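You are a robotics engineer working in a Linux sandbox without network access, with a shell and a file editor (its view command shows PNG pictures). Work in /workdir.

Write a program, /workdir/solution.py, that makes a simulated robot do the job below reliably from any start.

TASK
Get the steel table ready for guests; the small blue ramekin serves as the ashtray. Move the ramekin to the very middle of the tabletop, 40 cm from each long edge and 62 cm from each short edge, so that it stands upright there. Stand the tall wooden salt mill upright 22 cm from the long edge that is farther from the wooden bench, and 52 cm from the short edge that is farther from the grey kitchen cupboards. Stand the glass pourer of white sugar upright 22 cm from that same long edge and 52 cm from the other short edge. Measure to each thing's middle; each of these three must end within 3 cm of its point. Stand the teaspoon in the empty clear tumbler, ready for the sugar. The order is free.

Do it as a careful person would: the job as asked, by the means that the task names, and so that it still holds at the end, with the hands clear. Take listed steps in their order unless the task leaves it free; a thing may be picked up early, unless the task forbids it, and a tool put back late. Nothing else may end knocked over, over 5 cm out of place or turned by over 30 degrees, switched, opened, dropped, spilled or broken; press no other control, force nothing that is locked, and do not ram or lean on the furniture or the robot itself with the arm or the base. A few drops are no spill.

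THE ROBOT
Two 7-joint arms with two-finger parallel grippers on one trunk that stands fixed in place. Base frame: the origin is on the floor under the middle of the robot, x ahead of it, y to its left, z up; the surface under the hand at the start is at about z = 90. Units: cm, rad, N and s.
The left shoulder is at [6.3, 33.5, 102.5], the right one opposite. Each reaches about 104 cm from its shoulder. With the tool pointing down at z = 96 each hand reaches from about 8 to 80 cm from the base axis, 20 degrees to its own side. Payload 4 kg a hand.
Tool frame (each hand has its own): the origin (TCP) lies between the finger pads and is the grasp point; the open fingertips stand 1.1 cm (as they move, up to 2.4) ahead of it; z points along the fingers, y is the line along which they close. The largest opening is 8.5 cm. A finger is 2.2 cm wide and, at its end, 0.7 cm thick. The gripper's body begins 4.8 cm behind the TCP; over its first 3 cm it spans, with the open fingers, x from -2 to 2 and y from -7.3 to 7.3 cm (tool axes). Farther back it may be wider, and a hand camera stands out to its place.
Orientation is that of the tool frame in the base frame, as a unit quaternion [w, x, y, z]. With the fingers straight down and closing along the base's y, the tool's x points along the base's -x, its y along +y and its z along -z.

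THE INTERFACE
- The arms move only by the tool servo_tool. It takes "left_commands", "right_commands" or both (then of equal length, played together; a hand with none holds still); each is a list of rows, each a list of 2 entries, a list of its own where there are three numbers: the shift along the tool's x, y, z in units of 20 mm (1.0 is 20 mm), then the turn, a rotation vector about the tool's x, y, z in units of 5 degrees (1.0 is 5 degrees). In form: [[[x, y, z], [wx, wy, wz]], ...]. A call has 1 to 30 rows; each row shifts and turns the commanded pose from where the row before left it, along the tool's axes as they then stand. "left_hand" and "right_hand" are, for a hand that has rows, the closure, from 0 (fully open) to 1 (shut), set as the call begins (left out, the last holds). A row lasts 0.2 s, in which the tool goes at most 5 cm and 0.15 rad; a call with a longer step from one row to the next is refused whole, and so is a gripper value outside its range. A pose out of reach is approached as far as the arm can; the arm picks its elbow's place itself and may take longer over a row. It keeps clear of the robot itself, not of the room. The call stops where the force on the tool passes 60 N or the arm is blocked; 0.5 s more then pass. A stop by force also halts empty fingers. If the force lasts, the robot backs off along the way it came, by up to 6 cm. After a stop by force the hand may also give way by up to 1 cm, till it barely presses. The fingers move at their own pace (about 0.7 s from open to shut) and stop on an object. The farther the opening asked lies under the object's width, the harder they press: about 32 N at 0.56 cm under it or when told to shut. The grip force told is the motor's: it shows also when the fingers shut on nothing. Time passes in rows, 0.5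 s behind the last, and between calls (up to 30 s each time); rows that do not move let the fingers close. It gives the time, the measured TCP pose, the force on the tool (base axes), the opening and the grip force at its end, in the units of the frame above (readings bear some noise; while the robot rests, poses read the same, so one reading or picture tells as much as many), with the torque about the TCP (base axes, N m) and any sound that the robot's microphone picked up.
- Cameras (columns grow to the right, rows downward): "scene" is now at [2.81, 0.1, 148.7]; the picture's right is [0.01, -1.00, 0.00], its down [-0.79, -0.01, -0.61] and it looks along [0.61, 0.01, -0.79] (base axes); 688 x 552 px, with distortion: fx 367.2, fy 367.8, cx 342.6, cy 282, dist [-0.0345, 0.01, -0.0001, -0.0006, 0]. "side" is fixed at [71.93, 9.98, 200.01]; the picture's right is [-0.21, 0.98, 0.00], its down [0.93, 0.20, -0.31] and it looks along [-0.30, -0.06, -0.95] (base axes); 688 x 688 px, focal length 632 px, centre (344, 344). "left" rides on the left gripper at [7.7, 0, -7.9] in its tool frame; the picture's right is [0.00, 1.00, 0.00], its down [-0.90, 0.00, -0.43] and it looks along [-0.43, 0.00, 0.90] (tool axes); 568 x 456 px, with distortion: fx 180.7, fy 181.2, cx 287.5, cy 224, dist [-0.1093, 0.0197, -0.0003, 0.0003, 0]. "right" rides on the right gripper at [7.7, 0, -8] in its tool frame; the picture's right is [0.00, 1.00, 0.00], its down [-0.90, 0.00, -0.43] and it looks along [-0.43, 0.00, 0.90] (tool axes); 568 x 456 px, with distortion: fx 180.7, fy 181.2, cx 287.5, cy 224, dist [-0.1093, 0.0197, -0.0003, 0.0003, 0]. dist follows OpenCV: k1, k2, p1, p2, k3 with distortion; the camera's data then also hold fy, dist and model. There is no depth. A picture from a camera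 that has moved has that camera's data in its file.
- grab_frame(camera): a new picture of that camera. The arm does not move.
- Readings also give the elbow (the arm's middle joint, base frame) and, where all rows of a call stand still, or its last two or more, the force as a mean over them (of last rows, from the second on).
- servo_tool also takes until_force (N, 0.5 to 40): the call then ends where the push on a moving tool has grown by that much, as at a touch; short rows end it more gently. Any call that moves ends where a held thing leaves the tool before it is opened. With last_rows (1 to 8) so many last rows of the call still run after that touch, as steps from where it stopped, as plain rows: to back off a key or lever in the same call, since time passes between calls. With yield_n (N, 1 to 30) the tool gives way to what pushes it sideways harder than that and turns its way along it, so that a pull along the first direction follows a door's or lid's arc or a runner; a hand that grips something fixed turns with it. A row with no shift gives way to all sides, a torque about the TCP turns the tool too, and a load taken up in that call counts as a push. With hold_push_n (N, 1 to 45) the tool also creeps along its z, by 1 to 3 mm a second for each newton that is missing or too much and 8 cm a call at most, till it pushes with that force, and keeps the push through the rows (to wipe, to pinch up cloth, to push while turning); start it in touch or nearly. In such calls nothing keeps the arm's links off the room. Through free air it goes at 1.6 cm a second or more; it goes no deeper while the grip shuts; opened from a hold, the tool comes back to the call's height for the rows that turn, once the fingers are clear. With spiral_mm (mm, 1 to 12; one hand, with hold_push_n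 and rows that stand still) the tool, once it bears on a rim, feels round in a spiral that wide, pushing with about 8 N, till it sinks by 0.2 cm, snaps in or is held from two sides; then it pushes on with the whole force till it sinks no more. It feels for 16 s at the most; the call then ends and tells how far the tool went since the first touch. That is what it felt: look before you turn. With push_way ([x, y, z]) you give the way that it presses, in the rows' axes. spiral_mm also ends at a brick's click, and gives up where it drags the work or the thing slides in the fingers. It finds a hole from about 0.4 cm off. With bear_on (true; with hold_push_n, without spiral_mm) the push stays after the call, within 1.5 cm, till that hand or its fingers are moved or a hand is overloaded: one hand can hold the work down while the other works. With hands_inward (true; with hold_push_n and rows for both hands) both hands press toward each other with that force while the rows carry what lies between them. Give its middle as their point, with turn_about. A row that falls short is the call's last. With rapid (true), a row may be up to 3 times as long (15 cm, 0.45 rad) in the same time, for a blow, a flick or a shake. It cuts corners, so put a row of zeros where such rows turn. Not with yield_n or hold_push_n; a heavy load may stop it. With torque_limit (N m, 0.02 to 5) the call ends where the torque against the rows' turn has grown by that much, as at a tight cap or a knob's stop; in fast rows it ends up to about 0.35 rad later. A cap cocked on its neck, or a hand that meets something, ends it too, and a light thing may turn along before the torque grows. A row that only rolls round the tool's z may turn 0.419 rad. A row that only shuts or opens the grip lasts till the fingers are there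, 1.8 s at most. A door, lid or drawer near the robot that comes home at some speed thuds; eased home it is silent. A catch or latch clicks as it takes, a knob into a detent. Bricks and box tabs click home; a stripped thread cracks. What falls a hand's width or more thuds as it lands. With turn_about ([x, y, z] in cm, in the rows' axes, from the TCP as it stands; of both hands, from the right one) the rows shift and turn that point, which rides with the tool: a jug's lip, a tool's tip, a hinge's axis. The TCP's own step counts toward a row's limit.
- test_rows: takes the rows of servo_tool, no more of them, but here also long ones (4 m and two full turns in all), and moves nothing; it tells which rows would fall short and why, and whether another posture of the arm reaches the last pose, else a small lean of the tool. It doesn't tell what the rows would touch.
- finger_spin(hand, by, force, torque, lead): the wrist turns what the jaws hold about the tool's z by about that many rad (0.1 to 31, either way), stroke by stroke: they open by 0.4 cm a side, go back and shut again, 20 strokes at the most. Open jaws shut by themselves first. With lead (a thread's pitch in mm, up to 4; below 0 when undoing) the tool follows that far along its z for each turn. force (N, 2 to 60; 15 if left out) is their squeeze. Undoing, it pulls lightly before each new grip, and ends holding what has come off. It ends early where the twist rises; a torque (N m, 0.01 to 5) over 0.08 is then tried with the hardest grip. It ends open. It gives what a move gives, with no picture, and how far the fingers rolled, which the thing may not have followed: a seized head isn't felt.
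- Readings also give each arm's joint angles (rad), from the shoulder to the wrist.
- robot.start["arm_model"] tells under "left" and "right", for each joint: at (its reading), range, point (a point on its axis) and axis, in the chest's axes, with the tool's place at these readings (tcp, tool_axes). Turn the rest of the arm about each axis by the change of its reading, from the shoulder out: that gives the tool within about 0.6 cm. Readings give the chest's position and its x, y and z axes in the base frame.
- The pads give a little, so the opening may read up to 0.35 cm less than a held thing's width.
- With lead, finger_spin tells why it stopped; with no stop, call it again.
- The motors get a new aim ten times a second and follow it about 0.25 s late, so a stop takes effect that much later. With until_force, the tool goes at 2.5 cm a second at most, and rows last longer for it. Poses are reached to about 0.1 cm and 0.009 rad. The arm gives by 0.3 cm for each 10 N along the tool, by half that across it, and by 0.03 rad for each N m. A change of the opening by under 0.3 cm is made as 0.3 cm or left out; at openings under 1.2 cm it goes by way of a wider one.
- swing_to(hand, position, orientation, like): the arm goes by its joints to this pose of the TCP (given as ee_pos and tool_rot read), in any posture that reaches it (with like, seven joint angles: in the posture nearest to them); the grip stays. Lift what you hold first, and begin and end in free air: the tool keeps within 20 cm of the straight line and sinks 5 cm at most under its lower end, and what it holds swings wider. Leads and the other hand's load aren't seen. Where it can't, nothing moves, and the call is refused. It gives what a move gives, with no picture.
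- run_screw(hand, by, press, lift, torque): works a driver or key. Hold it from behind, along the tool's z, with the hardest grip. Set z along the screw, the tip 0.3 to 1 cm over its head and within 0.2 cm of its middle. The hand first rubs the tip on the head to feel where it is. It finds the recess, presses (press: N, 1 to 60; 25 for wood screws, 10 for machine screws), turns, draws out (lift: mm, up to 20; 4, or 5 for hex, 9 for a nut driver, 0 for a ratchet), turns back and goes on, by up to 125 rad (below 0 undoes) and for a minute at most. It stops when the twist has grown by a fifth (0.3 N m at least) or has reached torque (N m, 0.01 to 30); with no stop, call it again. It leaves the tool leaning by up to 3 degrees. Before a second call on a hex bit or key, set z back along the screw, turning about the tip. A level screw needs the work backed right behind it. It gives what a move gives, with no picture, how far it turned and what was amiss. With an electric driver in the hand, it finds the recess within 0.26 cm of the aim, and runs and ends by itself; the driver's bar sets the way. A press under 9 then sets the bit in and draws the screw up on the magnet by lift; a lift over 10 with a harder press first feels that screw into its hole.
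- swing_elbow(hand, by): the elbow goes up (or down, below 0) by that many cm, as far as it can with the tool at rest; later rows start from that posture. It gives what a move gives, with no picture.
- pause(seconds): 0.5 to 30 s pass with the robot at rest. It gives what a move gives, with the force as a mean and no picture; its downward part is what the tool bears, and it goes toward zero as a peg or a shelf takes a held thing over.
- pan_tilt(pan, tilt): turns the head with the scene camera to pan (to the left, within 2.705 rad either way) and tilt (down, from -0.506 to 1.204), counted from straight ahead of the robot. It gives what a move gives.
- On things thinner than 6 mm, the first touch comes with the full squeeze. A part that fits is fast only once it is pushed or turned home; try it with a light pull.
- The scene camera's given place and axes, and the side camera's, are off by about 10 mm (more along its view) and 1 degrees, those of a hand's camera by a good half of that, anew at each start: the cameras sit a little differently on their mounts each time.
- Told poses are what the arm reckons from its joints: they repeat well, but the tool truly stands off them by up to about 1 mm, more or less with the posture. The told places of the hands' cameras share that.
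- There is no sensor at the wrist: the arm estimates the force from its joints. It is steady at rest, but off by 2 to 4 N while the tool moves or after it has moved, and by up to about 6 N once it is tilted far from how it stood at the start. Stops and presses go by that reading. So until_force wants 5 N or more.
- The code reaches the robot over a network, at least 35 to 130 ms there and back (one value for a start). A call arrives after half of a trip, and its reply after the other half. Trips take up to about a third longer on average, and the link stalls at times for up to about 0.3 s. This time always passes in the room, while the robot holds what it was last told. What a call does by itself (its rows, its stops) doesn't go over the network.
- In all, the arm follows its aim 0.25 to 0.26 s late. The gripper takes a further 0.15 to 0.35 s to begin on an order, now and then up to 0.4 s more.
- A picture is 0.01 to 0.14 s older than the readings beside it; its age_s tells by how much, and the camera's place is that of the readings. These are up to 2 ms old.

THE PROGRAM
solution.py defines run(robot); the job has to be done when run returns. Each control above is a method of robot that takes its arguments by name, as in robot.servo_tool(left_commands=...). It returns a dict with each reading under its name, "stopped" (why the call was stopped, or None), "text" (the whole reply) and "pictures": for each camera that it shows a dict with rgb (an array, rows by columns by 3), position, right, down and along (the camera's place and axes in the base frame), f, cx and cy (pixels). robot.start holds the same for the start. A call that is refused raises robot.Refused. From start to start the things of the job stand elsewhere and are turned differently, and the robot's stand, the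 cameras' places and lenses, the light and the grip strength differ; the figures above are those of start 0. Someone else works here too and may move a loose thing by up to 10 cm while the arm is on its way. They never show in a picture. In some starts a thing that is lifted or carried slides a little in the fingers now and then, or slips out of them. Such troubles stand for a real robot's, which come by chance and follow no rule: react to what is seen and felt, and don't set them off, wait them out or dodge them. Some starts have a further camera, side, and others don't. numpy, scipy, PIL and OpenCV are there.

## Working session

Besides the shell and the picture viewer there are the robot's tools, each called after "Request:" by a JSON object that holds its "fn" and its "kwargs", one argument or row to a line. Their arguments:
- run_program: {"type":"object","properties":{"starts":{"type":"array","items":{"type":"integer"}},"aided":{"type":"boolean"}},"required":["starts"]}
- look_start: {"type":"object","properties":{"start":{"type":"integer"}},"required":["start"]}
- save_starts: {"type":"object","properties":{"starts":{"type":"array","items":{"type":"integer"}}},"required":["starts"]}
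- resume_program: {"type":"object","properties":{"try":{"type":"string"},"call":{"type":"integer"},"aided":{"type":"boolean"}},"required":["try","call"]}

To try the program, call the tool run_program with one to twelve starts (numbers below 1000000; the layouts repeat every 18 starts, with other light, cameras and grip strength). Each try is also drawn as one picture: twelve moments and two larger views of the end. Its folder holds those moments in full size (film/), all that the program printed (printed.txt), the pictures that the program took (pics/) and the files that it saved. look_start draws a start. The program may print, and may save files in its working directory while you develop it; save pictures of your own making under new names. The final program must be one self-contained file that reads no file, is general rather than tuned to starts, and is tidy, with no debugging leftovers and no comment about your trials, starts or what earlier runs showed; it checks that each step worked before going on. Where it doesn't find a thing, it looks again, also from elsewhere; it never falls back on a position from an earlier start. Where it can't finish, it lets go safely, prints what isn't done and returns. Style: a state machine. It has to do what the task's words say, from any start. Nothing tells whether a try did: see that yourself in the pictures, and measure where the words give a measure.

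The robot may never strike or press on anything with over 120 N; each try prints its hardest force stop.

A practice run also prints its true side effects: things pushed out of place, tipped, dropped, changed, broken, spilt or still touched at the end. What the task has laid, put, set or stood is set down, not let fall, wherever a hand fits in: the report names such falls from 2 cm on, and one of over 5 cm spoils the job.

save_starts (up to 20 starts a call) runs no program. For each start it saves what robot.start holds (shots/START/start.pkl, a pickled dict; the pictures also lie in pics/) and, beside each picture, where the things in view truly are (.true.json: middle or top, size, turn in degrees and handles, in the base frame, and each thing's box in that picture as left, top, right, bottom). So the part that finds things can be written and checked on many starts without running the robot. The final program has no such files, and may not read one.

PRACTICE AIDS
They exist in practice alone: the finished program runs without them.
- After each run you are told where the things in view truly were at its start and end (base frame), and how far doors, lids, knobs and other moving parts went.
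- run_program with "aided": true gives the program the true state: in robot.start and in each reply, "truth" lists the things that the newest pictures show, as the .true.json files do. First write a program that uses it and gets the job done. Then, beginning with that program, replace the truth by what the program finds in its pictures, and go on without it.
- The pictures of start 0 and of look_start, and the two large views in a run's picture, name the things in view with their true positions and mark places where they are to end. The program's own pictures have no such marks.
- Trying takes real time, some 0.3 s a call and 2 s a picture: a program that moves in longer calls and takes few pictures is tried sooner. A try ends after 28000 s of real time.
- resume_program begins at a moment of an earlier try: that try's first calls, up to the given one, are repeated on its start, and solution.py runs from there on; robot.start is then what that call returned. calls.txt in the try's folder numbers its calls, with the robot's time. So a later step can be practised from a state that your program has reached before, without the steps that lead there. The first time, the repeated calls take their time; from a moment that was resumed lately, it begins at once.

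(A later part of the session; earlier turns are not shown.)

```bash
cd /workdir; sed -n 860,1240p solution.py
```

```text
        tools[..., :3] -= axes_of(tools) @ self.offset
        return tools


@dataclass
class Plan:
    name: str
    arm: Arm
    grip: Grip
    hold: Hold
    grasp: np.ndarray
    release: np.ndarray
    cost: float
    approach: list = None
    carry: list = None

    @property
    def length(self):
        return np.linalg.norm((self.release - self.grasp)[:2])

    def swept(self):
        """Balls in the base frame that cover hand and load along the whole way."""
        way = [backed_off(self.grasp, HOVER), self.grasp, *self.carry, self.release, backed_off(self.release, HOVER)]
        balls = np.concatenate([hand_balls(OPENINGS[self.name]), load_balls(self.name, self.hold)])
        centres = placed(balls, sampled(np.array(way), 4))
        return np.column_stack([centres.reshape(-1, 3), np.tile(balls[:, 3], len(centres))])


def grips_for(name, sighting):
    if sighting.lying:
        leans, best, weight = ((-12, 0, 10, 20), 0.1, 40) if name == SPOON else ((0, 12, 24), 0.4, 10)
    else:
        leans, best, weight = (12, 20, 28, 36), 0.4, 10
    sides = (1, -1) if sighting.lying or name == RAMEKIN else (1,)
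    poorer_view = 1.5 * sighting.lying
    return [Grip(lean, side, weight * (lean - best) ** 2 + poorer_view * (side < 0))
            for lean in np.radians(leans) for side in sides]


def grasp_poses(name, sighting, grip, yaws, table):
    """Tool poses that take a thing: a standing one with each of the headings, a lying one across its length."""
    if not sighting.lying:
        height, aside = GRIP_POINTS[name]
        places = np.append(sighting.xy, table.z + height) + grip.side * aside * heading(yaws + math.pi / 2)
        return np.column_stack([places, yaws, np.full(len(yaws), grip.lean)])
    toward, back = sighting.pose[3] + math.pi * (name != SPOON), LYING_GRIP_POINTS[name]
    tip, sin = fingertip(np.mean(HELD_WIDTHS[name])), math.sin(grip.lean)
    height = table.z + tip * math.cos(grip.lean) + 1.1 * abs(sin)
    if name == SPOON:
        back += tip * sin
    else:
        height = max(height + 0.4, sighting.pose[2])
    place = np.append(sighting.xy, height) - back * heading(toward)
    return np.array([[*place, toward + math.pi * (grip.side < 0), grip.side * grip.lean]])


def hold_at(grasp, sighting):
    thing = sighting.pose if sighting.lying else np.array([*sighting.pose[:3], grasp[3], sighting.pose[4]])
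    return Hold.between(grasp, thing)


def load_balls(name, hold):
    """Balls in the tool frame that cover the held thing."""
    shape = SHAPES[name]
    if name == SPOON:
        balls = np.array([(6, 0, 0, 1.0), (4, 0, 0, 1.2), (1.5, 0, 0, 0.7), (-4.5, 0, 0, 0.6), (-6.5, 0, 0, 0.6)])
    else:
        along, turn = grid_of(np.linspace(-1, 1, int(shape.height / 4) + 2) * (shape.height / 2 - 1), full_circle(8)).T
        radius = shape.radius - 0.8
        balls = np.column_stack([along, radius * np.cos(turn), radius * np.sin(turn), np.ones(len(turn))])
    tool = np.zeros(5)
    return np.column_stack([placed(balls, hold.thing_poses(tool)) @ axes_of(tool), balls[:, 3]])


def hangs(thing):
    """Whether a pose is that of the spoon with its bowl down."""
    return thing[4] < -0.7


def entry_pose(hold, release):
    """From where the held thing goes straight to its release pose."""
    thing = hold.thing_poses(release)
    if hangs(thing):
        return shifted(release, unit(UP - axes_of(thing)[:, 0]) * (SHAPES[TUMBLER].height + 2.8))
    return shifted(release, CARRY_HEIGHTS[0] * UP)


def sampled(waypoints, count):
    """Evenly spaced poses along each leg of paths given as arrays (..., waypoint, 5)."""
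    shares = np.linspace(0, 1, count)[:, None]
    legs = waypoints[..., :-1, None, :] * (1 - shares) + waypoints[..., 1:, None, :] * shares
    return legs.reshape(waypoints.shape[:-2] + (-1, 5))


def simplified(waypoints):
    """Drops the waypoints that lie on the straight way between their neighbours."""
    kept = [waypoints[0]]
    for pose, following in zip(waypoints[1:], waypoints[2:]):
        line = np.linspace(kept[-1], following, 201)
        if np.abs((line - pose) * [1, 1, 1, 20, 20]).max(1).min() > 0.3:
            kept.append(pose)
    return kept + [waypoints[-1]]


def short_legs(waypoints):
    """The waypoints after the first, with further ones wherever a leg is long."""
    return [pose for start, end in zip(waypoints, waypoints[1:])
            for pose in np.linspace(start, end, 2 + int(np.linalg.norm((end - start)[:3]) / LONGEST_LEG))[1:]]


class Planner:
    """Chooses hand, grip and ways that keep the arm within its reach and everything clear of other things."""

    def __init__(self, tabletop, arms, least_gap, misses):
        self.tabletop, self.table, self.arms = tabletop, tabletop.table, arms
        self.least_gap, self.misses = least_gap, misses

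    def cost(self, arm, waypoints, balls, without=(), count=12, grounded=False):
        """The cost of paths (..., waypoint, 5); infinite where they can't be taken.

        On grounded paths the fingers may come down to the table."""
        poses = sampled(np.asarray(waypoints), count)
        centres = placed(balls, poses)
        gaps = np.min(self.tabletop.gap(centres, without) - balls[:, 3], -1)
        aloft = balls[:, 3] > (2 if grounded else 0)
        gaps = np.minimum(gaps, np.min(centres[..., aloft, 2] - balls[aloft, 3], -1) - self.table.z + 0.5)
        tight, strain = np.maximum(4 - gaps, 0) ** 2, arm.strain(poses)
        cost = tight.max(-1) + tight.mean(-1) + 6 * strain ** 2
        return np.where((gaps.min(-1) < self.least_gap) | (strain > 1), np.inf, cost)

    def travel(self, arm, goal):
        """Waypoints for the empty hand from where it is to a pose, over the top of everything, or None."""
        start, routes = arm.pose, []
        for turns, level, eased in itertools.product((-1, 0, 1), self.table.z + np.array([27, 23, 18]), (0, 1)):
            end = np.array([*goal[:3], start[3] + wrap(goal[3] - start[3]) + turns * 2 * math.pi, goal[4]])
            rise, sink = (shifted(pose, max(level - pose[2], 0) * UP) for pose in (start, end))
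            for pose in (rise, sink)[:2 * eased]:
                pose[4] += 0.3 * unit(pose[:2] - arm.shoulder[:2]) @ heading(pose[3])[:2]
            half = (rise + sink) / 2
            for place, lean in itertools.product((half[:3], [42, 20 * arm.side, level]), (half[4], 0.0, 0.35, -0.35)):
                routes.append([start, rise, np.array([*place, half[3], lean]), sink, end])
        routes = np.array(routes)
        legs = np.diff(routes, axis=1)
        costs = (self.cost(arm, routes, hand_balls(WIDE_OPEN)) + 0.03 * np.linalg.norm(legs[..., :3], axis=-1).sum(-1)
                 + 0.5 * np.abs(legs[..., 3:]).sum((1, 2)) + 0.3 * np.maximum(self.table.z + 27 - routes[:, 2, 2], 0))
        return simplified(routes[costs.argmin()])[1:] if np.isfinite(costs.min()) else None

    def drop_risk(self, name, ways):
        """The share of each way on which a thing that slipped would land on something or near the table's edge."""
        below = ways * [1, 1, 0] + (self.table.z + 1.5) * UP
        room = np.minimum(self.table.margin(below), self.tabletop.gap(below, (name,)))
        return np.clip(1 - room / 6, 0, 1).mean(-1)

    def carry(self, arm, name, hold, start, release):
        """The cost of the cheapest way for a held thing to its entry pose, as low as it can be, and its waypoints."""
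        load, entry = load_balls(name, hold), entry_pose(hold, release)
        balls = np.concatenate([hand_balls(HELD_WIDTHS[name][1]), load])
        floor = start[2] - (hull_points(name, hold.thing_poses(start))[:, 2].min() - self.table.z)
        corners = self.table.to_base(grid_of(np.arange(-35.0, 0, 7), np.arange(-49.0, 50, 7), [0.0]))[:, :2]
        corners = np.vstack([(start[:2] + entry[:2]) / 2, corners])
        first, second = (np.linalg.norm(corners - pose[:2], axis=1) + 0.1 for pose in (start, entry))
        detour = first + second - first[0] - second[0]
        corners, first, second, detour = (values[detour < 30] for values in (corners, first, second, detour))
        tilted = abs(entry[4] - start[4]) > 0.3
        best = np.inf, None
        for lift, turns, late in itertools.product(CARRY_HEIGHTS, (0, -1, 1), (False, True)[:1 + tilted]):
            end = np.array([*entry[:3], start[3] + wrap(entry[3] - start[3]) + turns * 2 * math.pi, entry[4]])
            base = (0.5 if name == SPOON else 2.0) * (lift - CARRY_HEIGHTS[0]) + abs(end[3] - start[3])
            if base >= best[0] or abs(end[3] - start[3]) > 5.5:
                continue
            rise, sink = (shifted(pose, max(floor + lift - pose[2], 0) * UP) for pose in (start, end))
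            middles = rise + (sink - rise) * (first / (first + second))[:, None]
            middles[:, :2] = corners
            if late:
                middles[:, 2::2] = rise[2::2]
            routes = np.array([[rise, middle, sink] for middle in middles])
            aloft = (first + second) * (middles[:, 2] - rise[2]) + second * (sink[2] - rise[2])
            costs = self.cost(arm, routes, balls, (name,), 18) + 0.2 * detour + 0.5 * (detour > 0) + 0.006 * aloft
            costs += 10 * self.drop_risk(name, hold.thing_poses(sampled(routes, 9))[..., :3])
            costs += base + self.cost(arm, [[start, rise], [sink, end]], balls, (name,), grounded=True).max() / 4
            if costs.min() < best[0]:
                best = costs.min(), simplified([start, *routes[costs.argmin()], end])
        return best

    def rim_gaps(self, tools):
        """How far the hand stays from the tumbler's wall in each pose."""
        hand, shape = hand_balls(RELEASE_OPENINGS[SPOON]), SHAPES[TUMBLER]
        centres = placed(hand, tools) - np.append(self.tabletop.things[TUMBLER].xy, self.table.z + shape.height)
        beside = np.hypot(centres[..., 0], centres[..., 1]) - shape.radius
        return np.min(np.hypot(beside, np.maximum(centres[..., 2], 0)) - hand[:, 3], -1)

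    def releases(self, arm, name, hold, targets):
        """Tool poses that let go at the targets, with the costs of coming down to each and backing off from it.

        The spoon goes as deep into the tumbler as the hand's room over the rim allows."""
        releases, balls = hold.tool_poses(targets), hand_balls(RELEASE_OPENINGS[name])
        without, raised = (name,), np.zeros(len(targets))
        if hangs(targets[0]):
            without += (TUMBLER,)
            for _ in range(10):
                raised += 0.2 * (self.rim_gaps(releases + np.outer(raised, [0, 0, 1, 0, 0])) < 0.3)
            releases[:, 2] += raised
        else:
            balls = np.concatenate([balls, load_balls(name, hold)])
        paths = [[backed_off(pose, HOVER), pose, entry_pose(hold, pose)] for pose in releases]
        return releases, self.cost(arm, paths, balls, without, 6, True) + np.where(raised < 1.7, 3 * raised, np.inf)

    def route(self, plan, start):
        """Completes a plan with the way for its thing from a pose on; tells whether there is one."""
        cost, waypoints = self.carry(plan.arm, plan.name, plan.hold, start, plan.release)
        if waypoints is not None:
            plan.cost, plan.carry, plan.release[3] = plan.cost + cost, short_legs(waypoints), waypoints[-1][3]
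        return waypoints is not None

    def complete(self, plan):
        """Completes a plan with the empty hand's way to the thing as well; tells whether there are both."""
        plan.approach = self.travel(plan.arm, backed_off(plan.grasp, HOVER))
        if plan.approach is None:
            return False
        plan.grasp[3] = plan.approach[-1][3]
        return self.route(plan, plan.grasp)

    def plans(self, name, targets):
        """Yields whole plans for taking a thing to one of the target poses, the cheaper ones first."""
        sighting, drafts = self.tabletop.things[name], []
        for arm, grip in itertools.product(self.arms if len(targets) else [], grips_for(name, sighting)):
            grasps = grasp_poses(name, sighting, grip, full_circle(24), self.table)
            hold = hold_at(grasps[0], sighting)
            releases, costs = self.releases(arm, name, hold, targets)
            paths = [[backed_off(pose, HOVER), pose] for pose in grasps]
            costs += sum(5 * (miss.grip.side == grip.side) + 4 * (miss.grip.lean == grip.lean) + 2 * (miss.arm is arm)
                         for miss in self.misses if miss.name == name)
            costs = costs + grip.cost + self.cost(arm, paths, hand_balls(OPENINGS[name]), (name,), 6, True)[:, None]
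            for index in np.argsort(costs + np.abs(wrap(grasps[:, None, 3] - releases[:, 3])), None)[:9:4]:
                i, j = np.unravel_index(index, costs.shape)
                if np.isfinite(costs[i, j]):
                    drafts.append(Plan(name, arm, grip, hold, grasps[i].copy(), releases[j].copy(), costs[i, j]))
        finished = filter(self.complete, sorted(drafts, key=lambda d: d.cost))
        while batch := list(itertools.islice(finished, 5)):
            yield from sorted(batch, key=lambda p: p.cost)

    def onward_plans(self, plan, targets):
        """The same for a thing that is already in the hand."""
        if not len(targets):
            return []
        start, (releases, costs) = plan.arm.pose, self.releases(plan.arm, plan.name, plan.hold, targets)
        way = np.abs(wrap(releases[:, 3] - start[3])) + np.linalg.norm(releases[:, :2] - start[:2], axis=1)
        drafts = [Plan(plan.name, plan.arm, plan.grip, plan.hold, start, releases[k].copy(), costs[k], [])
                  for k in np.argsort(costs + way)[:16:3] if np.isfinite(costs[k])]
        return sorted((draft for draft in drafts if self.route(draft, start)), key=lambda p: p.cost + p.length / 2)

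    def suppose(self, tabletop):
        return Planner(tabletop, self.arms, self.least_gap, self.misses)

    def best_plan(self, name):
        return next(self.plans(name, self.tabletop.targets(name)), None)

    def schedule(self, names, known):
        """The cost of doing the things in their best order, and that order.

        `known` keeps what has been worked out for each set of things still to do."""
        if frozenset(names) not in known:
            best = STUCK_COST * len(names), names
            for name in names:
                if plan := self.best_plan(name):
                    rest = [other for other in names if other != name]
                    cost, order = self.suppose(self.tabletop.after(plan)).schedule(rest, known)
                    best = min(best, (plan.cost + cost, [name, *order]))
                if best[0] < EASY_COST * len(names):
                    break
            known[frozenset(names)] = best
        return known[frozenset(names)]

    def proposals(self, names, movable):
        """Plans for the next move: a thing to its goal or else, where all are stuck, another out of the way."""
        top = self.tabletop
        for name in self.schedule(names, {})[1]:
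            yield from self.plans(name, top.targets(name))
        for name, other in itertools.product([name for name in names if not self.best_plan(name)], movable):
            if other != name and (freed := self.suppose(top.without(other)).best_plan(name)):
                yield from self.plans(other, top.spare_targets(other, top.things[other].xy, freed.swept()))


def first_followed(plans):
    """The first plan that the robot itself finds within its reach."""
    for plan in plans:
        waypoints = [*plan.approach, *simplified([plan.grasp, *plan.carry]), plan.release]
        if plan.arm.can_follow([*waypoints, backed_off(plan.release, HOVER)]):
            return plan
    return None


# ---------------------------------------------------------------- the job

SURVEY_STOPS = ((38, 30, 123, -math.pi / 2, 0.0), (44, 24, 126, 0.0, 0.56), (52, 29, 126, 0.0, 0.56),
                (40, 32, 126, 0.0, 0.56))  # for the left hand; the right one mirrors it
LOOKOUTS = ((-28, 14), (-28, -14), (-28, 42), (-28, -42), (-6, -42), (-6, -14), (-6, 14), (-6, 42))  # on the table
HEAD_AHEAD, HEAD_TURNS = (0.0, 0.9), ((0.45, 0.95), (-0.45, 0.95))
MOST_TRIES, MOST_REROUTES, MOST_REFUSALS = 14, 6, 3


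@dataclass
class Tabletop:
    """What is known of the table: where it stands, the job's things on it, and the clutter."""
    table: Table
    things: dict
    spoon_home: bool = False
    clutter: Clutter = None
    last_spots: dict = field(default_factory=dict)

    @property
    def wanted(self):
        return [name for name in SHAPES if not (name == SPOON and self.spoon_home)]

    @property
    def missing(self):
        return [name for name in self.wanted if name not in self.things]

    def without(self, name):
        return replace(self, things={other: sighting for other, sighting in self.things.items() if other != name})

    def after(self, plan):
        """The table as it will be once a plan has been carried out."""
        pose = plan.hold.thing_poses(plan.release)
        if hangs(pose):
            return replace(self.without(SPOON), spoon_home=True)
        return replace(self, things={**self.things, plan.name: Sighting(pose)})

    def goal(self, name):
        return self.table.to_base([*GOALS[name], 0])[:2]

    def is_done(self, name, tolerance=1.6):
        if name == SPOON:
            return self.spoon_home and TUMBLER in self.things
        sighting = self.things.get(name)
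        return bool(sighting and not sighting.lying and np.linalg.norm(sighting.xy - self.goal(name)) < tolerance)

    def map_clutter(self, cloud):
        """Takes for clutter whatever rises from the table away from the job's things and their goals."""
        named_poses = [(name, sighting.pose) for name, sighting in self.things.items()]
        self.clutter = Clutter(cloud, named_poses + [(name, self.targets(name)[0]) for name in GOALS], self.table)

    def gap(self, points, without):
        """The distance from points to the nearest thing or clutter."""
        gap = self.clutter.distance(points) if self.clutter else np.full(points.shape[:-1], 99.0)
        for name, sighting in self.things.items():
            if name not in without:
                gap = np.minimum(gap, body_distance(name, sighting.pose, points))
                if name == TUMBLER and self.spoon_home:
                    gap = np.minimum(gap, body_distance(name, sighting.pose, points - 3 * UP) - 2.5)
        return gap

    def targets(self, name):
        """The poses in which a thing may be let go at its goal."""
        if name != SPOON:
            return resting_poses(name, self.goal(name), full_circle(24), self.table)
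        if TUMBLER not in self.things:
            return np.zeros((0, 5))
        return np.concatenate([spoon_in_tumbler(self.things[TUMBLER], self.table, full_circle(24), [slant],
                                                [4 * math.tan(slant)], [0]) for slant in (0.36, 0.48)])

    def spare_targets(self, name, near, keep_clear=()):
        """Poses at a few free spots near a point, off the other things' goals and clear of the given balls."""
        shape = SHAPES[name]
        spots = np.append(near, self.table.z + 2) + grid_of(*[np.arange(-30.0, 31, 3)] * 2, [0.0])
        room = shape.height / 2 if name == SPOON else shape.radius
        free = (self.table.margin(spots) > room + 1.5) & (self.gap(spots, (name,)) > room + 2.5)
        for other in GOALS.keys() - {name}:
            free &= np.linalg.norm(spots[:, :2] - self.goal(other), axis=1) > room + 7
        for ball in keep_clear:
            if ball[2] - ball[3] < self.table.z + shape.height + 1:
                free &= np.linalg.norm(spots[:, :2] - ball[:2], axis=1) > room + ball[3] + 2
        spots = spots[free, :2]
        nearest = spots[np.argsort(np.linalg.norm(spots - near, axis=1))[:36:5]]
        return resting_poses(name, nearest, full_circle(24), self.table)

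    def handier_targets(self, name):
        """Spare poses that bring a thing well toward the middle of the robot's edge, or a toppled one upright."""
        front, sighting = self.table.to_base([-28, 0, 0])[:2], self.things[name]
        if sighting.lying and name != SPOON:
            return self.spare_targets(name, sighting.xy)
```

```bash
cd /workdir; sed -n 1240,1625p solution.py
```

```text
            return self.spare_targets(name, sighting.xy)
        targets = self.spare_targets(name, front)
        return targets[np.linalg.norm(targets[:, :2] - front, axis=1) < np.linalg.norm(sighting.xy - front) - 8]

    def spots(self, name, reach):
        """The free spots of the table, within reach of where a thing was last seen."""
        spots = self.table.to_base(grid_of(np.arange(-39.5, 30, 0.6), np.arange(-61.5, 62, 0.6), [1.0]))
        if name in self.things:
            spots = spots[np.linalg.norm(spots[:, :2] - self.things[name].xy, axis=1) < reach]
        return spots[self.clutter.distance(spots) > 0, :2] if self.clutter else spots[:, :2]

    def toppling_spots(self, name):
        """The free spots that a thing may have fallen and rolled to from where it last was."""
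        spots = self.spots(name, np.inf)[::2]
        spots = spots[np.linalg.norm(spots - self.last_spots.get(name, np.inf), axis=1) < 30]
        return spots[self.gap(np.insert(spots, 2, self.table.z + 3, axis=1), (name,)) > 2]

    def look_for(self, names, evidences, reach=np.inf):
        """Sightings of those things that the views show, where they were or within reach of there."""
        seen, near = {}, {}

        def accept(name, sighting):
            seen[name] = sighting
            for evidence in evidences:
                if name != TUMBLER:
                    evidence.hide(hull_points(name, sighting.pose))

        for name in names:
            near[name] = best_of(refine(name, e, self.things[name].pose) for e in evidences if name in self.things)
            if near[name].score > SHAPES[name].least_score + 0.08:
                accept(name, near[name])
        for name in [name for name in names if name not in seen]:
            spots, least = self.spots(name, reach), SHAPES[name].least_score
            for other in seen.values():
                spots = spots[np.linalg.norm(spots - other.xy, axis=1) > 4]
            found = best_of(search(name, e, spots, self.table) for e in evidences)
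            may_lie = name in (MILL, POURER) and (reach == np.inf or self.things[name].lying)
            if may_lie and max(found.score, near[name].score) < least:
                found = best_of(search(name, e, self.toppling_spots(name), self.table, lying=True) for e in evidences)
                least *= 0.9
            if found.score > max(least, near[name].score + 0.1):
                accept(name, found)
            elif near[name].score > 0.6 * least:
                accept(name, near[name])
        return seen

    def shows_spoon_home(self, evidence):
        """Whether a hand's view shows the spoon standing in the tumbler, with either face up."""
        poses = np.concatenate([
            spoon_in_tumbler(self.things[TUMBLER], self.table, full_circle(60), face * np.arange(0.3, 0.8, 0.08),
                             face * np.arange(0, 2.6, 0.6), np.arange(-1.5, 1.6, 0.5)) for face in (1, -1)])
        return best_pose(SPOON, evidence, poses).score > 0.23


class State(Enum):
    MEASURE = auto()
    SURVEY = auto()
    LOOK_AGAIN = auto()
    CHOOSE = auto()
    APPROACH = auto()
    AIM = auto()
    CLOSE_IN = auto()
    GRIP = auto()
    CARRY = auto()
    REROUTE = auto()
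    ABANDON = auto()
    SET_DOWN = auto()
    INSERT = auto()
    RISE = auto()
    LET_GO = auto()
    CHECK_SPOON = auto()
    FINISH = auto()
    END = auto()


class Job:
    """The state machine; each state's method does one step, checks it and returns the next state."""

    def __init__(self, robot):
        self.link = Link(robot)
        self.arms = self.link.arms
        self.top = self.cloud = self.plan = self.likeness = None
        self.tries = dict.fromkeys((SPOON, RAMEKIN, MILL, POURER), 0)
        self.lookouts, self.misses, self.refuted = [], [], {}
        self.reroutes, self.firm, self.surveyed = 0, True, False

    def run(self):
        state, refusals = State.MEASURE, 0
        while state is not State.END:
            try:
                state = getattr(self, state.name.lower())()
            except self.link.robot.Refused as refusal:
                print("A call was refused:", refusal)
                refusals += 1
                if self.holding() and refusals <= 2 * MOST_REFUSALS:
                    state = State.REROUTE if refusals <= MOST_REFUSALS else State.ABANDON
                else:
                    state = State.SURVEY if self.top and refusals <= MOST_REFUSALS else State.FINISH

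    # -- helpers

    def planner(self, least_gap):
        return Planner(self.top, self.arms, least_gap, self.misses)

    def evidence(self, camera):
        evidence = Evidence(self.link.view(camera), self.top.table)
        for arm in self.arms:
            if arm.name != camera:
                evidence.hide_balls(arm.balls())
        return evidence

    def disturbed(self, evidences, names):
        """Notes which of the things clearly stand elsewhere now, and tells whether there are any."""
        things = self.top.things
        seen = self.top.look_for([name for name in SHAPES if name in names and name in things], evidences, 12)
        moved = {name: sighting for name, sighting in seen.items()
                 if sighting.differs(things[name]) and sighting.score > SHAPES[name].least_score + 0.12}
        things.update(moved)
        return bool(moved)

    def holding(self):
        if self.plan is None:
            return False
        least, most = HELD_WIDTHS[self.plan.name]
        return least < self.plan.arm.opening < most

    def missed(self):
        """Notes that the grip didn't come off, so that the next one is chosen differently."""
        self.misses.append(self.plan)
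        return State.LET_GO

    def load_pose(self):
        return self.plan.hold.thing_poses(self.plan.arm.pose)

    def slid(self, view):
        """Whether the held thing looks different in the hand's camera than it did at the last look."""
        before, self.likeness = self.likeness, Likeness(view, hull_points(self.plan.name, self.load_pose()))
        return before is not None and self.plan.name != SPOON and before.match(view) < 0.6

    def note_left(self):
        """Takes the thing that was held to be on the table under the hand, until it has been seen."""
        name, pose = self.plan.name, self.load_pose()
        self.top.things[name] = Sighting(resting_poses(name, pose[:2], pose[3:4], self.top.table)[0])

    def travel(self, arm, goal):
        """Takes an empty hand to a pose over the top of everything. Returns why that stopped, or None."""
        route = self.planner(-1.0).travel(arm, goal)
        if route is None:
            route = [shifted(arm.pose, max(self.top.table.z + 27 - arm.pose[2], 0) * UP), goal]
        return next(filter(None, map(arm.move, route)), None)

    def park(self, arms):
        for arm in arms:
            if not arm.parked and self.travel(arm, arm.park):
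                arm.move(shifted(arm.pose, 5 * UP))
                self.travel(arm, arm.park)
            if arm.parked:
                arm.unwind()

    def look_down_on(self, spot):
        """The view of the hand that gets its camera over a spot most easily."""
        poses = grid_of(spot[:1], spot[1:], [self.top.table.z + 27], full_circle(12), (0.1, 0.3, 0.5, 0.7))
        poses[:, :3] -= 6 * heading(poses[:, 3])
        strains = np.array([arm.strain(poses[:, None]) for arm in self.arms]) + 0.5 * np.abs(poses[:, 4] - 0.4)
        which, best = np.unravel_index(strains.argmin(), strains.shape)
        self.park([self.arms[1 - which]])
        self.travel(self.arms[which], poses[best])
        return self.evidence(self.arms[which].name)

    # -- states

    def measure(self):
        """Finds the tabletop, the cameras' mounting errors and the clutter from a few views of each hand."""
        link = self.link
        views = [View(arm.name, link.robot.start["pictures"][arm.name], link.mounts) for arm in self.arms]
        for stop in SURVEY_STOPS:
            link.move({arm: np.multiply(stop, [1, arm.side, 1, arm.side, 1]) for arm in self.arms})
            views += [link.view(arm.name) for arm in self.arms]
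        link.move({arm: arm.park for arm in self.arms})
        views.append(link.turn_head(*HEAD_AHEAD))
        table, confirmed = fit_table(views, guess_table(views[-1]), link.mounts)
        if not confirmed:
            views += [link.turn_head(*turn) for turn in (*HEAD_TURNS, HEAD_AHEAD)]
            table, confirmed = fit_table(views, guess_table(views[-1]), link.mounts)
        if not confirmed:
            print("The tabletop's edges were not found.")
            return State.FINISH
        self.cloud = np.concatenate([stereo_points(views[k], [views[k + 2], views[k + 4]], table) for k in (4, 5)])
        self.top = Tabletop(table, {})
        return State.SURVEY

    def survey(self):
        """Takes the hands out of the way and looks the whole table over."""
        self.park(self.arms)
        top, self.surveyed = self.top, True
        top.last_spots.update({name: sighting.xy for name, sighting in top.things.items()})
        top.things = {name: sighting for name, sighting in top.look_for(top.wanted, [self.evidence("scene")]).items()
                      if np.linalg.norm(sighting.xy - self.refuted.get(name, np.inf)) > 2}
        self.lookouts = [top.last_spots[name] for name in top.missing if name in top.last_spots]
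        self.lookouts += [top.table.to_base([*spot, 0])[:2] for spot in LOOKOUTS]
        return State.LOOK_AGAIN if top.missing else State.CHOOSE

    def look_again(self):
        """Looks for what is missing with a hand's camera, from over one spot after another."""
        top, evidence = self.top, self.look_down_on(self.lookouts.pop(0))
        for name in top.things.keys() - {TUMBLER}:
            evidence.hide(hull_points(name, top.things[name].pose))
        top.things.update(top.look_for(top.missing, [evidence]))
        if top.missing and self.lookouts:
            return State.LOOK_AGAIN
        self.park(self.arms)
        return State.CHOOSE

    def choose(self):
        """Picks the next move; a thing that can't get to its goal from where it is goes to a freer spot first."""
        top = self.top
        if top.clutter is None:
            top.map_clutter(self.cloud)
        movable = [name for name, tries in self.tries.items() if tries < MOST_TRIES and name in top.things]
        waiting = [name for name in movable if not top.is_done(name) and len(top.targets(name))]
        roomy, tight = self.planner(0.6), self.planner(-0.4)
        self.plan = first_followed(itertools.chain(
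            roomy.proposals(waiting, movable), tight.proposals(waiting, movable),
            (plan for name in waiting for plan in tight.plans(name, top.handier_targets(name)))))
        if self.plan is None:
            return State.FINISH if self.surveyed else State.SURVEY
        self.tries[self.plan.name] += 1
        self.reroutes, self.firm, self.likeness, self.surveyed = 0, True, None, False
        return State.APPROACH

    def approach(self):
        """Brings the open hand over the thing, with a look round before it sinks."""
        plan, arm = self.plan, self.plan.arm
        self.park([other for other in self.arms if other is not arm])
        if arm.move(plan.approach.pop(0)):
            return State.SURVEY
        if not plan.approach:
            return State.AIM
        if len(plan.approach) == 1 and self.disturbed([self.evidence(arm.name), self.evidence("scene")], SHAPES):
            return State.CHOOSE
        return State.APPROACH

    def aim(self):
        """Measures the thing from close by and corrects the grasp; the other things have to be where they were."""
        plan, arm, top = self.plan, self.plan.arm, self.top
        hand, expected = self.evidence(arm.name), top.things[plan.name]
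        sighting = top.look_for([plan.name], [hand], 12).get(plan.name)
        if sighting is None:
            self.refuted[plan.name] = expected.xy
            self.misses.append(plan)
            return State.SURVEY
        top.things[plan.name] = sighting
        if self.disturbed([hand, self.evidence("scene")], SHAPES.keys() - {plan.name}) or sighting.differs(expected):
            return State.CHOOSE
        grasp = grasp_poses(plan.name, sighting, plan.grip, plan.grasp[3:4], top.table)[0]
        plan.grasp = np.array([*grasp[:3], plan.grasp[3] + wrap(grasp[3] - plan.grasp[3]), grasp[4]])
        return State.CLOSE_IN

    def close_in(self):
        """Brings the fingertips near the thing and looks whether it is still there."""
        plan, arm, top = self.plan, self.plan.arm, self.top
        arm.set_opening(OPENINGS[plan.name])
        if arm.move(backed_off(plan.grasp, LAST_LOOK), 1.5):
            return self.missed()
        sighting = top.look_for([plan.name], [self.evidence(arm.name)], 12).get(plan.name)
        if sighting is None or sighting.differs(top.things[plan.name], 1.1):
            top.things[plan.name] = sighting or top.things[plan.name]
            return self.missed()
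        return State.GRIP

    def grip(self):
        """Goes in gently and shuts the fingers; for the spoon they first feel for the table."""
        plan, arm = self.plan, self.plan.arm
        if plan.name == SPOON:
            arm.move(shifted(plan.grasp, 0.8 * UP), 0.5, until_force=9)
            arm.move(shifted(plan.grasp, -0.9 * UP), 0.12, until_force=6)
        else:
            arm.move(plan.grasp, 0.5, until_force=9)
        if np.linalg.norm(arm.pose[:3] - plan.grasp[:3]) > 0.9:
            return self.missed()
        arm.set_opening(0)
        if not self.holding():
            return self.missed()
        self.slid(self.link.view(arm.name))
        del self.top.things[plan.name]
        self.refuted.pop(plan.name, None)
        plan.carry.insert(0, shifted(arm.pose, 2 * UP))
        return State.CARRY

    def carry(self):
        """One leg of the way, then a look at the load and at the other things."""
        plan, arm = self.plan, self.plan.arm
        stopped = arm.move(plan.carry.pop(0), CARRY_STEP)
        evidences = [self.evidence(arm.name), self.evidence("scene")]
        if not self.holding():
            return State.RISE
        if self.slid(evidences[0].view) and plan.carry:
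            self.firm, stopped = False, "the load slid"
        for evidence in evidences:
            evidence.hide(hull_points(plan.name, self.load_pose()))
        if self.disturbed(evidences, SHAPES) or stopped:
            return State.REROUTE
        if plan.carry:
            return State.CARRY
        return State.INSERT if hangs(plan.hold.thing_poses(plan.release)) else State.SET_DOWN

    def reroute(self):
        """Finds a new way for the held thing: to its goal while the grip is firm, or else to a spare spot."""
        top, plan = self.top, self.plan
        self.reroutes += 1
        choices = [top.spare_targets(plan.name, self.load_pose()[:2])] if self.reroutes <= MOST_REROUTES else []
        if self.firm and self.reroutes <= MOST_REROUTES / 2:
            choices.insert(0, top.targets(plan.name))
        new_plan = first_followed(onward for targets in choices for least_gap in (0.6, -1.0)
                                  for onward in self.planner(least_gap).onward_plans(plan, targets))
        if new_plan is None:
            return State.ABANDON
        self.plan = new_plan
        return State.CARRY

    def abandon(self):
        """With no way on, the held thing is to go straight down."""
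        plan = self.plan
        height = hull_points(plan.name, self.load_pose())[:, 2].min() - self.top.table.z
        plan.release = shifted(plan.arm.pose, -height * UP)
        return State.SET_DOWN

    def set_down(self):
        """Lowers the thing till the table bears it; a touch that comes early or not at all is felt for once more."""
        plan, arm = self.plan, self.plan.arm
        for depth in (1.2, 4.5):
            touched = arm.move(shifted(plan.release, -depth * UP), 0.25, until_force=7)
            if touched and arm.pose[2] < plan.release[2] + 1:
                break
        self.note_left()
        return State.LET_GO

    def insert(self):
        """Lowers the spoon into the tumbler; if it meets something high up, it is drawn out for another try."""
        plan, arm = self.plan, self.plan.arm
        entry = arm.pose
        arm.move(plan.release, 0.5, until_force=8)
        if self.holding() and arm.pose[2] > plan.release[2] + 3.5:
            arm.move(entry, 1.0)
            return State.REROUTE
        return State.LET_GO

    def rise(self):
        """After a thing has slipped out, lifts the shut fingers clear of it before they open."""
        arm = self.plan.arm
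        print("The", self.plan.name, "slipped out of the fingers.")
        self.note_left()
        arm.move(shifted(arm.pose, 5 * UP), 1.5)
        return State.LET_GO

    def let_go(self):
        """Opens the fingers and backs off."""
        plan, arm = self.plan, self.plan.arm
        at_tumbler = plan.name == SPOON and hangs(self.load_pose())
        arm.set_opening(max(RELEASE_OPENINGS[plan.name], arm.opening))
        arm.move(backed_off(arm.pose, HOVER), 1.5)
        arm.set_opening(WIDE_OPEN)
        return State.CHECK_SPOON if at_tumbler and TUMBLER in self.top.things else State.SURVEY

    def check_spoon(self):
        """Looks whether the spoon stands in the tumbler: from where the hand is, then from above."""
        top = self.top
        for from_above in (False, True):
            hand = self.look_down_on(top.things[TUMBLER].xy) if from_above else self.evidence(self.plan.arm.name)
            if top.shows_spoon_home(hand):
                self.top = replace(top.without(SPOON), spoon_home=True)
                break
        return State.SURVEY

    def finish(self):
        undone = [name for name in self.tries if not (self.top and self.top.is_done(name, 2.6))]
        print("Not done: " + ", ".join(undone) if undone else "The table is ready.")
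        return State.END


def run(robot):
    Job(robot).run()
```

```bash
cd /workdir; cp solution.py dev/final_v1.py; md5sum solution.py
```

```text
8b6acc85d710c4b82bbb8d621a417a33  solution.py
```

Request:
{"fn": "run_program", "kwargs": {
  "starts": [84,85,86,87,88,89,90,91,92,93,94,95]
}}

```text
start 84: the program ran to its end; ended at 316 s after 198 calls; force stops 0; side effects: none; picture: runs/017_start84/film.png
truly, at the start (base frame, cm): ramekin middle [37.2, 30.6, 92.3], turned -165.0 degrees; steel table top [70.0, 0.0, 90.0], turned -90.0 degrees; salt mill middle [43.8, -4.2, 99.0], turned 101.0 degrees; sugar pourer middle [48.7, 20.9, 96.7], turned -92.0 degrees; teaspoon middle [35.6, 8.8, 90.7], turned 166.0 degrees; tumbler middle [46.9, -41.9, 94.6], turned 167.0 degrees; basil sprig middle [61.2, 36.3, 99.7], turned -111.0 degrees; basil sprig middle [57.0, 42.6, 98.9], turned -85.0 degrees; basil sprig middle [60.3, 45.4, 99.9], turned -103.0 degrees; basil sprig middle [67.7, 39.4, 98.6], turned -92.0 degrees
truly, at the end (base frame, cm): ramekin middle [70.2, 1.0, 92.3], turned -158.0 degrees; steel table top [70.0, 0.0, 90.0], turned -90.0 degrees; salt mill middle [52.2, 10.1, 99.0], turned 102.0 degrees; sugar pourer middle [52.1, -9.6, 96.7], turned -92.0 degrees; teaspoon middle [47.5, -43.2, 96.6], turned 120.0 degrees; tumbler middle [46.9, -41.9, 94.6], turned 167.0 degrees; basil sprig middle [60.3, 45.4, 99.9], turned -103.0 degrees; basil sprig middle [57.0, 42.6, 98.9], turned -85.0 degrees
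truly, parts that move: kitchen scale tare button slides from 0 (shut) to 2 (open) mm: -0 at the start, -0 to -0 on the way, -0 at the end
The teaspoon slipped out of the fingers.
The table is ready.

start 85: the program ran to its end; ended at 246 s after 175 calls; force stops 0; side effects: none; picture: runs/017_start85/film.png
truly, at the start (base frame, cm): ramekin middle [39.8, 18.1, 92.3], turned -142.0 degrees; steel table top [70.0, 5.0, 90.0], turned -90.0 degrees; salt mill middle [37.2, -24.2, 99.0], turned 6.0 degrees; sugar pourer middle [33.1, 34.5, 96.7], turned -172.0 degrees; teaspoon middle [37.1, 1.9, 90.7], turned 47.0 degrees; tumbler middle [47.6, -48.0, 94.6], turned 36.0 degrees; basil sprig middle [61.2, 41.3, 99.7], turned -111.0 degrees; basil sprig middle [57.0, 47.6, 98.9], turned -85.0 degrees
truly, at the end (base frame, cm): ramekin middle [70.3, 5.9, 92.3], turned -133.0 degrees; steel table top [70.0, 5.0, 90.0], turned -90.0 degrees; salt mill middle [52.0, 15.4, 99.0], turned 6.0 degrees; sugar pourer middle [52.0, -4.6, 96.7], turned -171.0 degrees; teaspoon middle [46.8, -49.1, 96.7], turned 73.0 degrees; tumbler middle [47.6, -48.0, 94.6], turned 36.0 degrees; basil sprig middle [57.0, 47.6, 98.9], turned -85.0 degrees; basil sprig middle [60.3, 50.4, 99.9], turned -103.0 degrees
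truly, parts that move: kitchen scale tare button slides from 0 (shut) to 2 (open) mm: -0 at the start, -0 to -0 on the way, -0 at the end
The table is ready.

start 86: the program ran to its end; ended at 519 s after 309 calls; force stops 0; side effects: none; picture: runs/017_start86/film.png
truly, at the start (base frame, cm): ramekin middle [36.3, 25.9, 92.3], turned 140.0 degrees; steel table top [70.0, 0.0, 90.0], turned -90.0 degrees; salt mill middle [51.9, -9.3, 99.0], turned 29.0 degrees; sugar pourer middle [53.0, 22.0, 96.7], turned -105.0 degrees; teaspoon middle [37.2, 8.3, 90.7], turned -142.0 degrees; tumbler middle [52.5, -48.8, 94.6], turned -93.0 degrees; basil sprig middle [61.2, 36.3, 99.7], turned -111.0 degrees; basil sprig middle [57.0, 42.6, 98.9], turned -85.0 degrees; basil sprig middle [60.3, 45.4, 99.9], turned -103.0 degrees
truly, at the end (base frame, cm): ramekin middle [70.3, 0.9, 92.3], turned 146.0 degrees; steel table top [70.0, 0.0, 90.0], turned -90.0 degrees; salt mill middle [52.1, 10.2, 99.0], turned 30.0 degrees; sugar pourer middle [52.2, -9.6, 96.7], turned -132.0 degrees; teaspoon middle [53.2, -49.9, 96.7], turned 117.0 degrees; tumbler middle [52.5, -48.8, 94.6], turned -93.0 degrees; basil sprig middle [60.3, 45.4, 99.9], turned -103.0 degrees; basil sprig middle [57.0, 42.6, 98.9], turned -85.0 degrees
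truly, parts that move: kitchen scale tare button slides from 0 (shut) to 2 (open) mm: -0 at the start, -0 to -0 on the way, -0 at the end
The teaspoon slipped out of the fingers.
The teaspoon slipped out of the fingers.
The sugar pourer slipped out of the fingers.
The table is ready.

start 87: the program ran to its end; ended at 399 s after 246 calls; force stops 0; side effects: none; picture: runs/017_start87/film.png
truly, at the start (base frame, cm): ramekin middle [40.5, 31.6, 92.3], turned -50.0 degrees; steel table top [75.0, -5.0, 90.0], turned -90.0 degrees; salt mill middle [43.8, -38.1, 99.0], turned 22.0 degrees; sugar pourer middle [55.6, 16.0, 96.7], turned 29.0 degrees; teaspoon middle [44.7, 10.4, 90.7], turned 82.0 degrees; tumbler middle [55.9, -37.7, 94.6], turned 47.0 degrees; basil sprig middle [66.2, 31.3, 99.7], turned -111.0 degrees; basil sprig middle [62.0, 37.6, 98.9], turned -85.0 degrees
truly, at the end (base frame, cm): ramekin middle [75.4, -4.3, 92.3], turned -40.0 degrees; steel table top [75.0, -5.0, 90.0], turned -90.0 degrees; salt mill middle [57.2, 5.2, 99.0], turned 19.0 degrees; sugar pourer middle [57.0, -14.6, 96.7], turned 29.0 degrees; teaspoon middle [56.2, -38.9, 96.7], turned 102.0 degrees; tumbler middle [55.9, -37.7, 94.6], turned 47.0 degrees
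truly, parts that move: kitchen scale tare button slides from 0 (shut) to 2 (open) mm: -0 at the start, -0 to -0 on the way, -0 at the end
The salt mill slipped out of the fingers.
The teaspoon slipped out of the fingers.
The table is ready.

start 88: the program ran to its end; ended at 256 s after 170 calls; force stops 0; side effects: none; picture: runs/017_start88/film.png
truly, at the start (base frame, cm): ramekin middle [54.3, 10.6, 92.3], turned 179.0 degrees; steel table top [70.0, 0.0, 90.0], turned -90.0 degrees; salt mill middle [35.5, -33.9, 99.0], turned 177.0 degrees; sugar pourer middle [40.0, 37.3, 96.7], turned -24.0 degrees; teaspoon middle [45.1, -1.2, 90.7], turned 166.0 degrees; tumbler middle [45.8, -32.4, 94.6], turned -156.0 degrees; basil sprig middle [61.2, 36.3, 99.7], turned -111.0 degrees; basil sprig middle [57.0, 42.6, 98.9], turned -85.0 degrees; basil sprig middle [60.3, 45.4, 99.9], turned -103.0 degrees; basil sprig middle [67.7, 39.4, 98.6], turned -92.0 degrees
truly, at the end (base frame, cm): ramekin middle [70.1, 0.6, 92.3], turned 180.0 degrees; steel table top [70.0, 0.0, 90.0], turned -90.0 degrees; salt mill middle [52.0, 10.3, 99.0], turned 176.0 degrees; sugar pourer middle [52.1, -9.7, 96.7], turned -24.0 degrees; teaspoon middle [46.6, -33.4, 96.7], turned 133.0 degrees; tumbler middle [45.8, -32.4, 94.6], turned -156.0 degrees; basil sprig middle [60.3, 45.4, 99.9], turned -103.0 degrees; basil sprig middle [57.0, 42.6, 98.9], turned -85.0 degrees
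truly, parts that move: kitchen scale tare button slides from 0 (shut) to 2 (open) mm: -0 at the start, -0 to -0 on the way, -0 at the end
The table is ready.

start 89: the program ran to its end; ended at 448 s after 282 calls; force stops 0; side effects: none; picture: runs/017_start89/film.png
truly, at the start (base frame, cm): ramekin middle [42.6, 27.3, 92.3], turned 112.0 degrees; steel table top [75.0, 0.0, 90.0], turned -90.0 degrees; salt mill middle [57.9, -11.3, 99.0], turned -9.0 degrees; sugar pourer middle [59.7, 19.1, 96.7], turned -156.0 degrees; teaspoon middle [44.6, 12.9, 90.7], turned -54.0 degrees; tumbler middle [60.4, -49.3, 94.6], turned -2.0 degrees; basil sprig middle [66.2, 36.3, 99.7], turned -111.0 degrees; basil sprig middle [62.0, 42.6, 98.9], turned -85.0 degrees
truly, at the end (base frame, cm): ramekin middle [75.3, 0.5, 92.3], turned 118.0 degrees; steel table top [75.0, 0.0, 90.0], turned -90.0 degrees; salt mill middle [57.1, 10.0, 99.0], turned -9.0 degrees; sugar pourer middle [57.2, -10.0, 96.7], turned -139.0 degrees; teaspoon middle [61.3, -48.3, 96.8], turned -116.0 degrees; tumbler middle [60.4, -49.3, 94.6], turned -2.0 degrees
truly, parts that move: kitchen scale tare button slides from 0 (shut) to 2 (open) mm: -0 at the start, -0 to -0 on the way, -0 at the end
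The teaspoon slipped out of the fingers.
The table is ready.

start 90: the program ran to its end; ended at 273 s after 182 calls; force stops 0; side effects: none; picture: runs/017_start90/film.png
truly, at the start (base frame, cm): ramekin middle [52.1, 0.4, 92.3], turned -163.0 degrees; steel table top [70.0, 0.0, 90.0], turned -90.0 degrees; salt mill middle [54.5, -23.0, 99.0], turned -91.0 degrees; sugar pourer middle [38.0, 43.1, 96.7], turned -113.0 degrees; teaspoon middle [39.3, 6.2, 90.7], turned -51.0 degrees; tumbler middle [33.9, -33.3, 94.6], turned 171.0 degrees; basil sprig middle [61.2, 36.3, 99.7], turned -111.0 degrees; basil sprig middle [57.0, 42.6, 98.9], turned -85.0 degrees; basil sprig middle [60.3, 45.4, 99.9], turned -103.0 degrees; basil sprig middle [67.7, 39.4, 98.6], turned -92.0 degrees
truly, at the end (base frame, cm): ramekin middle [70.6, 0.6, 92.3], turned -167.0 degrees; steel table top [70.0, 0.0, 90.0], turned -90.0 degrees; salt mill middle [52.3, 10.1, 99.0], turned -91.0 degrees; sugar pourer middle [52.2, -9.7, 96.7], turned -112.0 degrees; teaspoon middle [33.3, -34.5, 96.8], turned 76.0 degrees; tumbler middle [33.9, -33.3, 94.6], turned 171.0 degrees; basil sprig middle [60.3, 45.4, 99.9], turned -103.0 degrees; basil sprig middle [57.0, 42.6, 98.9], turned -85.0 degrees
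truly, parts that move: kitchen scale tare button slides from 0 (shut) to 2 (open) mm: -0 at the start, -0 to -0 on the way, -0 at the end
The table is ready.

start 91: the program ran to its end; ended at 282 s after 182 calls; force stops 0; side effects: none; picture: runs/017_start91/film.png
truly, at the start (base frame, cm): ramekin middle [47.9, 13.3, 92.3], turned 89.0 degrees; steel table top [65.0, 5.0, 90.0], turned -90.0 degrees; salt mill middle [46.3, -9.6, 99.0], turned -44.0 degrees; sugar pourer middle [45.5, 25.0, 96.7], turned 80.0 degrees; teaspoon middle [32.6, 9.7, 90.7], turned 161.0 degrees; tumbler middle [47.9, -30.3, 94.6], turned 23.0 degrees; basil sprig middle [56.2, 41.3, 99.7], turned -111.0 degrees; basil sprig middle [52.0, 47.6, 98.9], turned -85.0 degrees; flour bowl middle [68.5, 25.4, 94.0], turned -90.0 degrees; serving spoon middle [68.1, 29.9, 95.5], turned -87.0 degrees; dough ball middle [70.0, -13.0, 91.7]; basil sprig middle [62.7, 44.4, 98.6], turned -92.0 degrees
truly, at the end (base frame, cm): ramekin middle [65.1, 6.3, 92.3], turned 34.0 degrees; steel table top [65.0, 5.0, 90.0], turned -90.0 degrees; salt mill middle [47.3, 15.8, 99.0], turned -44.0 degrees; sugar pourer middle [47.0, -4.2, 96.7], turned 79.0 degrees; teaspoon middle [49.3, -30.6, 96.8], turned 180.0 degrees; tumbler middle [48.0, -30.4, 94.6], turned 22.0 degrees; basil sprig middle [55.3, 50.4, 99.9], turned -103.0 degrees; basil sprig middle [52.0, 47.6, 98.9], turned -85.0 degrees; basil sprig middle [56.2, 41.3, 99.7], turned -111.0 degrees; basil sprig middle [62.3, 49.3, 99.5], turned -92.0 degrees
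truly, parts that move: kitchen scale tare button slides from 0 (shut) to 2 (open) mm: -0 at the start, -0 to -0 on the way, -0 at the end
The table is ready.

start 92: the program ran to its end; ended at 247 s after 164 calls; force stops 0; side effects: none; picture: runs/017_start92/film.png
truly, at the start (base frame, cm): ramekin middle [58.6, 5.8, 92.3], turned -49.0 degrees; steel table top [75.0, 0.0, 90.0], turned -90.0 degrees; salt mill middle [58.6, -14.0, 99.0], turned -2.0 degrees; sugar pourer middle [51.3, 36.8, 96.7], turned 175.0 degrees; teaspoon middle [39.8, 7.1, 90.7], turned 112.0 degrees; tumbler middle [51.5, -52.7, 94.6], turned -80.0 degrees; basil sprig middle [66.2, 36.3, 99.7], turned -111.0 degrees; basil sprig middle [62.0, 42.6, 98.9], turned -85.0 degrees
truly, at the end (base frame, cm): ramekin middle [75.4, 0.5, 92.3], turned -58.0 degrees; steel table top [75.0, 0.0, 90.0], turned -90.0 degrees; salt mill middle [57.1, 9.9, 99.0], turned -2.0 degrees; sugar pourer middle [57.1, -10.0, 96.7], turned 175.0 degrees; teaspoon middle [51.8, -53.9, 96.7], turned 104.0 degrees; tumbler middle [51.5, -52.7, 94.6], turned -80.0 degrees
truly, parts that move: kitchen scale tare button slides from 0 (shut) to 2 (open) mm: -0 at the start, -0 to -0 on the way, -0 at the end
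The table is ready.

start 93: the program ran to its end; ended at 252 s after 169 calls; force stops 0; side effects: none; picture: runs/017_start93/film.png
truly, at the start (base frame, cm): ramekin middle [58.4, 6.6, 92.3], turned -50.0 degrees; steel table top [75.0, -5.0, 90.0], turned -90.0 degrees; salt mill middle [59.2, -13.8, 99.0], turned -144.0 degrees; sugar pourer middle [40.1, 19.1, 96.7], turned 151.0 degrees; teaspoon middle [59.5, -5.5, 90.7], turned 169.0 degrees; tumbler middle [43.9, -56.1, 94.6], turned 66.0 degrees; basil sprig middle [66.2, 31.3, 99.7], turned -111.0 degrees; basil sprig middle [62.0, 37.6, 98.9], turned -85.0 degrees
truly, at the end (base frame, cm): ramekin middle [75.3, -4.5, 92.3], turned -45.0 degrees; steel table top [75.0, -5.0, 90.0], turned -90.0 degrees; salt mill middle [57.0, 4.8, 99.0], turned -144.0 degrees; sugar pourer middle [57.0, -15.2, 96.7], turned 151.0 degrees; teaspoon middle [45.3, -55.9, 96.8], turned -152.0 degrees; tumbler middle [43.9, -56.1, 94.6], turned 66.0 degrees
truly, parts that move: kitchen scale tare button slides from 0 (shut) to 2 (open) mm: -0 at the start, -0 to -0 on the way, -0 at the end
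The table is ready.

start 94: the program ran to its end; ended at 232 s after 163 calls; force stops 0; side effects: none; picture: runs/017_start94/film.png
truly, at the start (base frame, cm): ramekin middle [48.8, 21.7, 92.3], turned -112.0 degrees; steel table top [70.0, 5.0, 90.0], turned -90.0 degrees; salt mill middle [57.7, -3.0, 99.0], turned -38.0 degrees; sugar pourer middle [38.5, 36.7, 96.7], turned -75.0 degrees; teaspoon middle [41.0, 1.2, 90.7], turned -66.0 degrees; tumbler middle [55.7, -40.4, 94.6], turned 117.0 degrees; basil sprig middle [61.2, 41.3, 99.7], turned -111.0 degrees; basil sprig middle [57.0, 47.6, 98.9], turned -85.0 degrees
truly, at the end (base frame, cm): ramekin middle [70.3, 5.1, 92.3], turned -107.0 degrees; steel table top [70.0, 5.0, 90.0], turned -90.0 degrees; salt mill middle [51.9, 14.9, 99.0], turned -38.0 degrees; sugar pourer middle [52.0, -5.2, 96.7], turned -74.0 degrees; teaspoon middle [56.0, -39.2, 96.7], turned -106.0 degrees; tumbler middle [55.7, -40.4, 94.6], turned 117.0 degrees; basil sprig middle [57.0, 47.6, 98.9], turned -85.0 degrees; basil sprig middle [60.3, 50.4, 99.9], turned -103.0 degrees
truly, parts that move: kitchen scale tare button slides from 0 (shut) to 2 (open) mm: -0 at the start, -0 to -0 on the way, -0 at the end
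The table is ready.

start 95: the program ran to its end; ended at 345 s after 230 calls; force stops 0; side effects: none; picture: runs/017_start95/film.png
truly, at the start (base frame, cm): ramekin middle [44.7, 42.7, 92.3], turned 16.0 degrees; steel table top [75.0, 5.0, 90.0], turned -90.0 degrees; salt mill middle [42.6, -25.8, 99.0], turned -152.0 degrees; sugar pourer middle [59.3, 25.4, 96.7], turned 155.0 degrees; teaspoon middle [44.7, -11.7, 90.7], turned -51.0 degrees; tumbler middle [61.7, -15.5, 94.6], turned 93.0 degrees; basil sprig middle [66.2, 41.3, 99.7], turned -111.0 degrees
truly, at the end (base frame, cm): ramekin middle [75.8, 5.2, 92.3], turned 21.0 degrees; steel table top [75.0, 5.0, 90.0], turned -90.0 degrees; salt mill middle [57.1, 14.8, 99.0], turned -152.0 degrees; sugar pourer middle [57.2, -5.3, 96.7], turned 124.0 degrees; teaspoon middle [61.6, -14.2, 96.7], turned -90.0 degrees; tumbler middle [61.7, -15.5, 94.6], turned 93.0 degrees; basil sprig middle [62.0, 47.6, 98.9], turned -85.0 degrees
truly, parts that move: kitchen scale tare button slides from 0 (shut) to 2 (open) mm: -0 at the start, -0 to -0 on the way, -0 at the end
The table is ready.
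```

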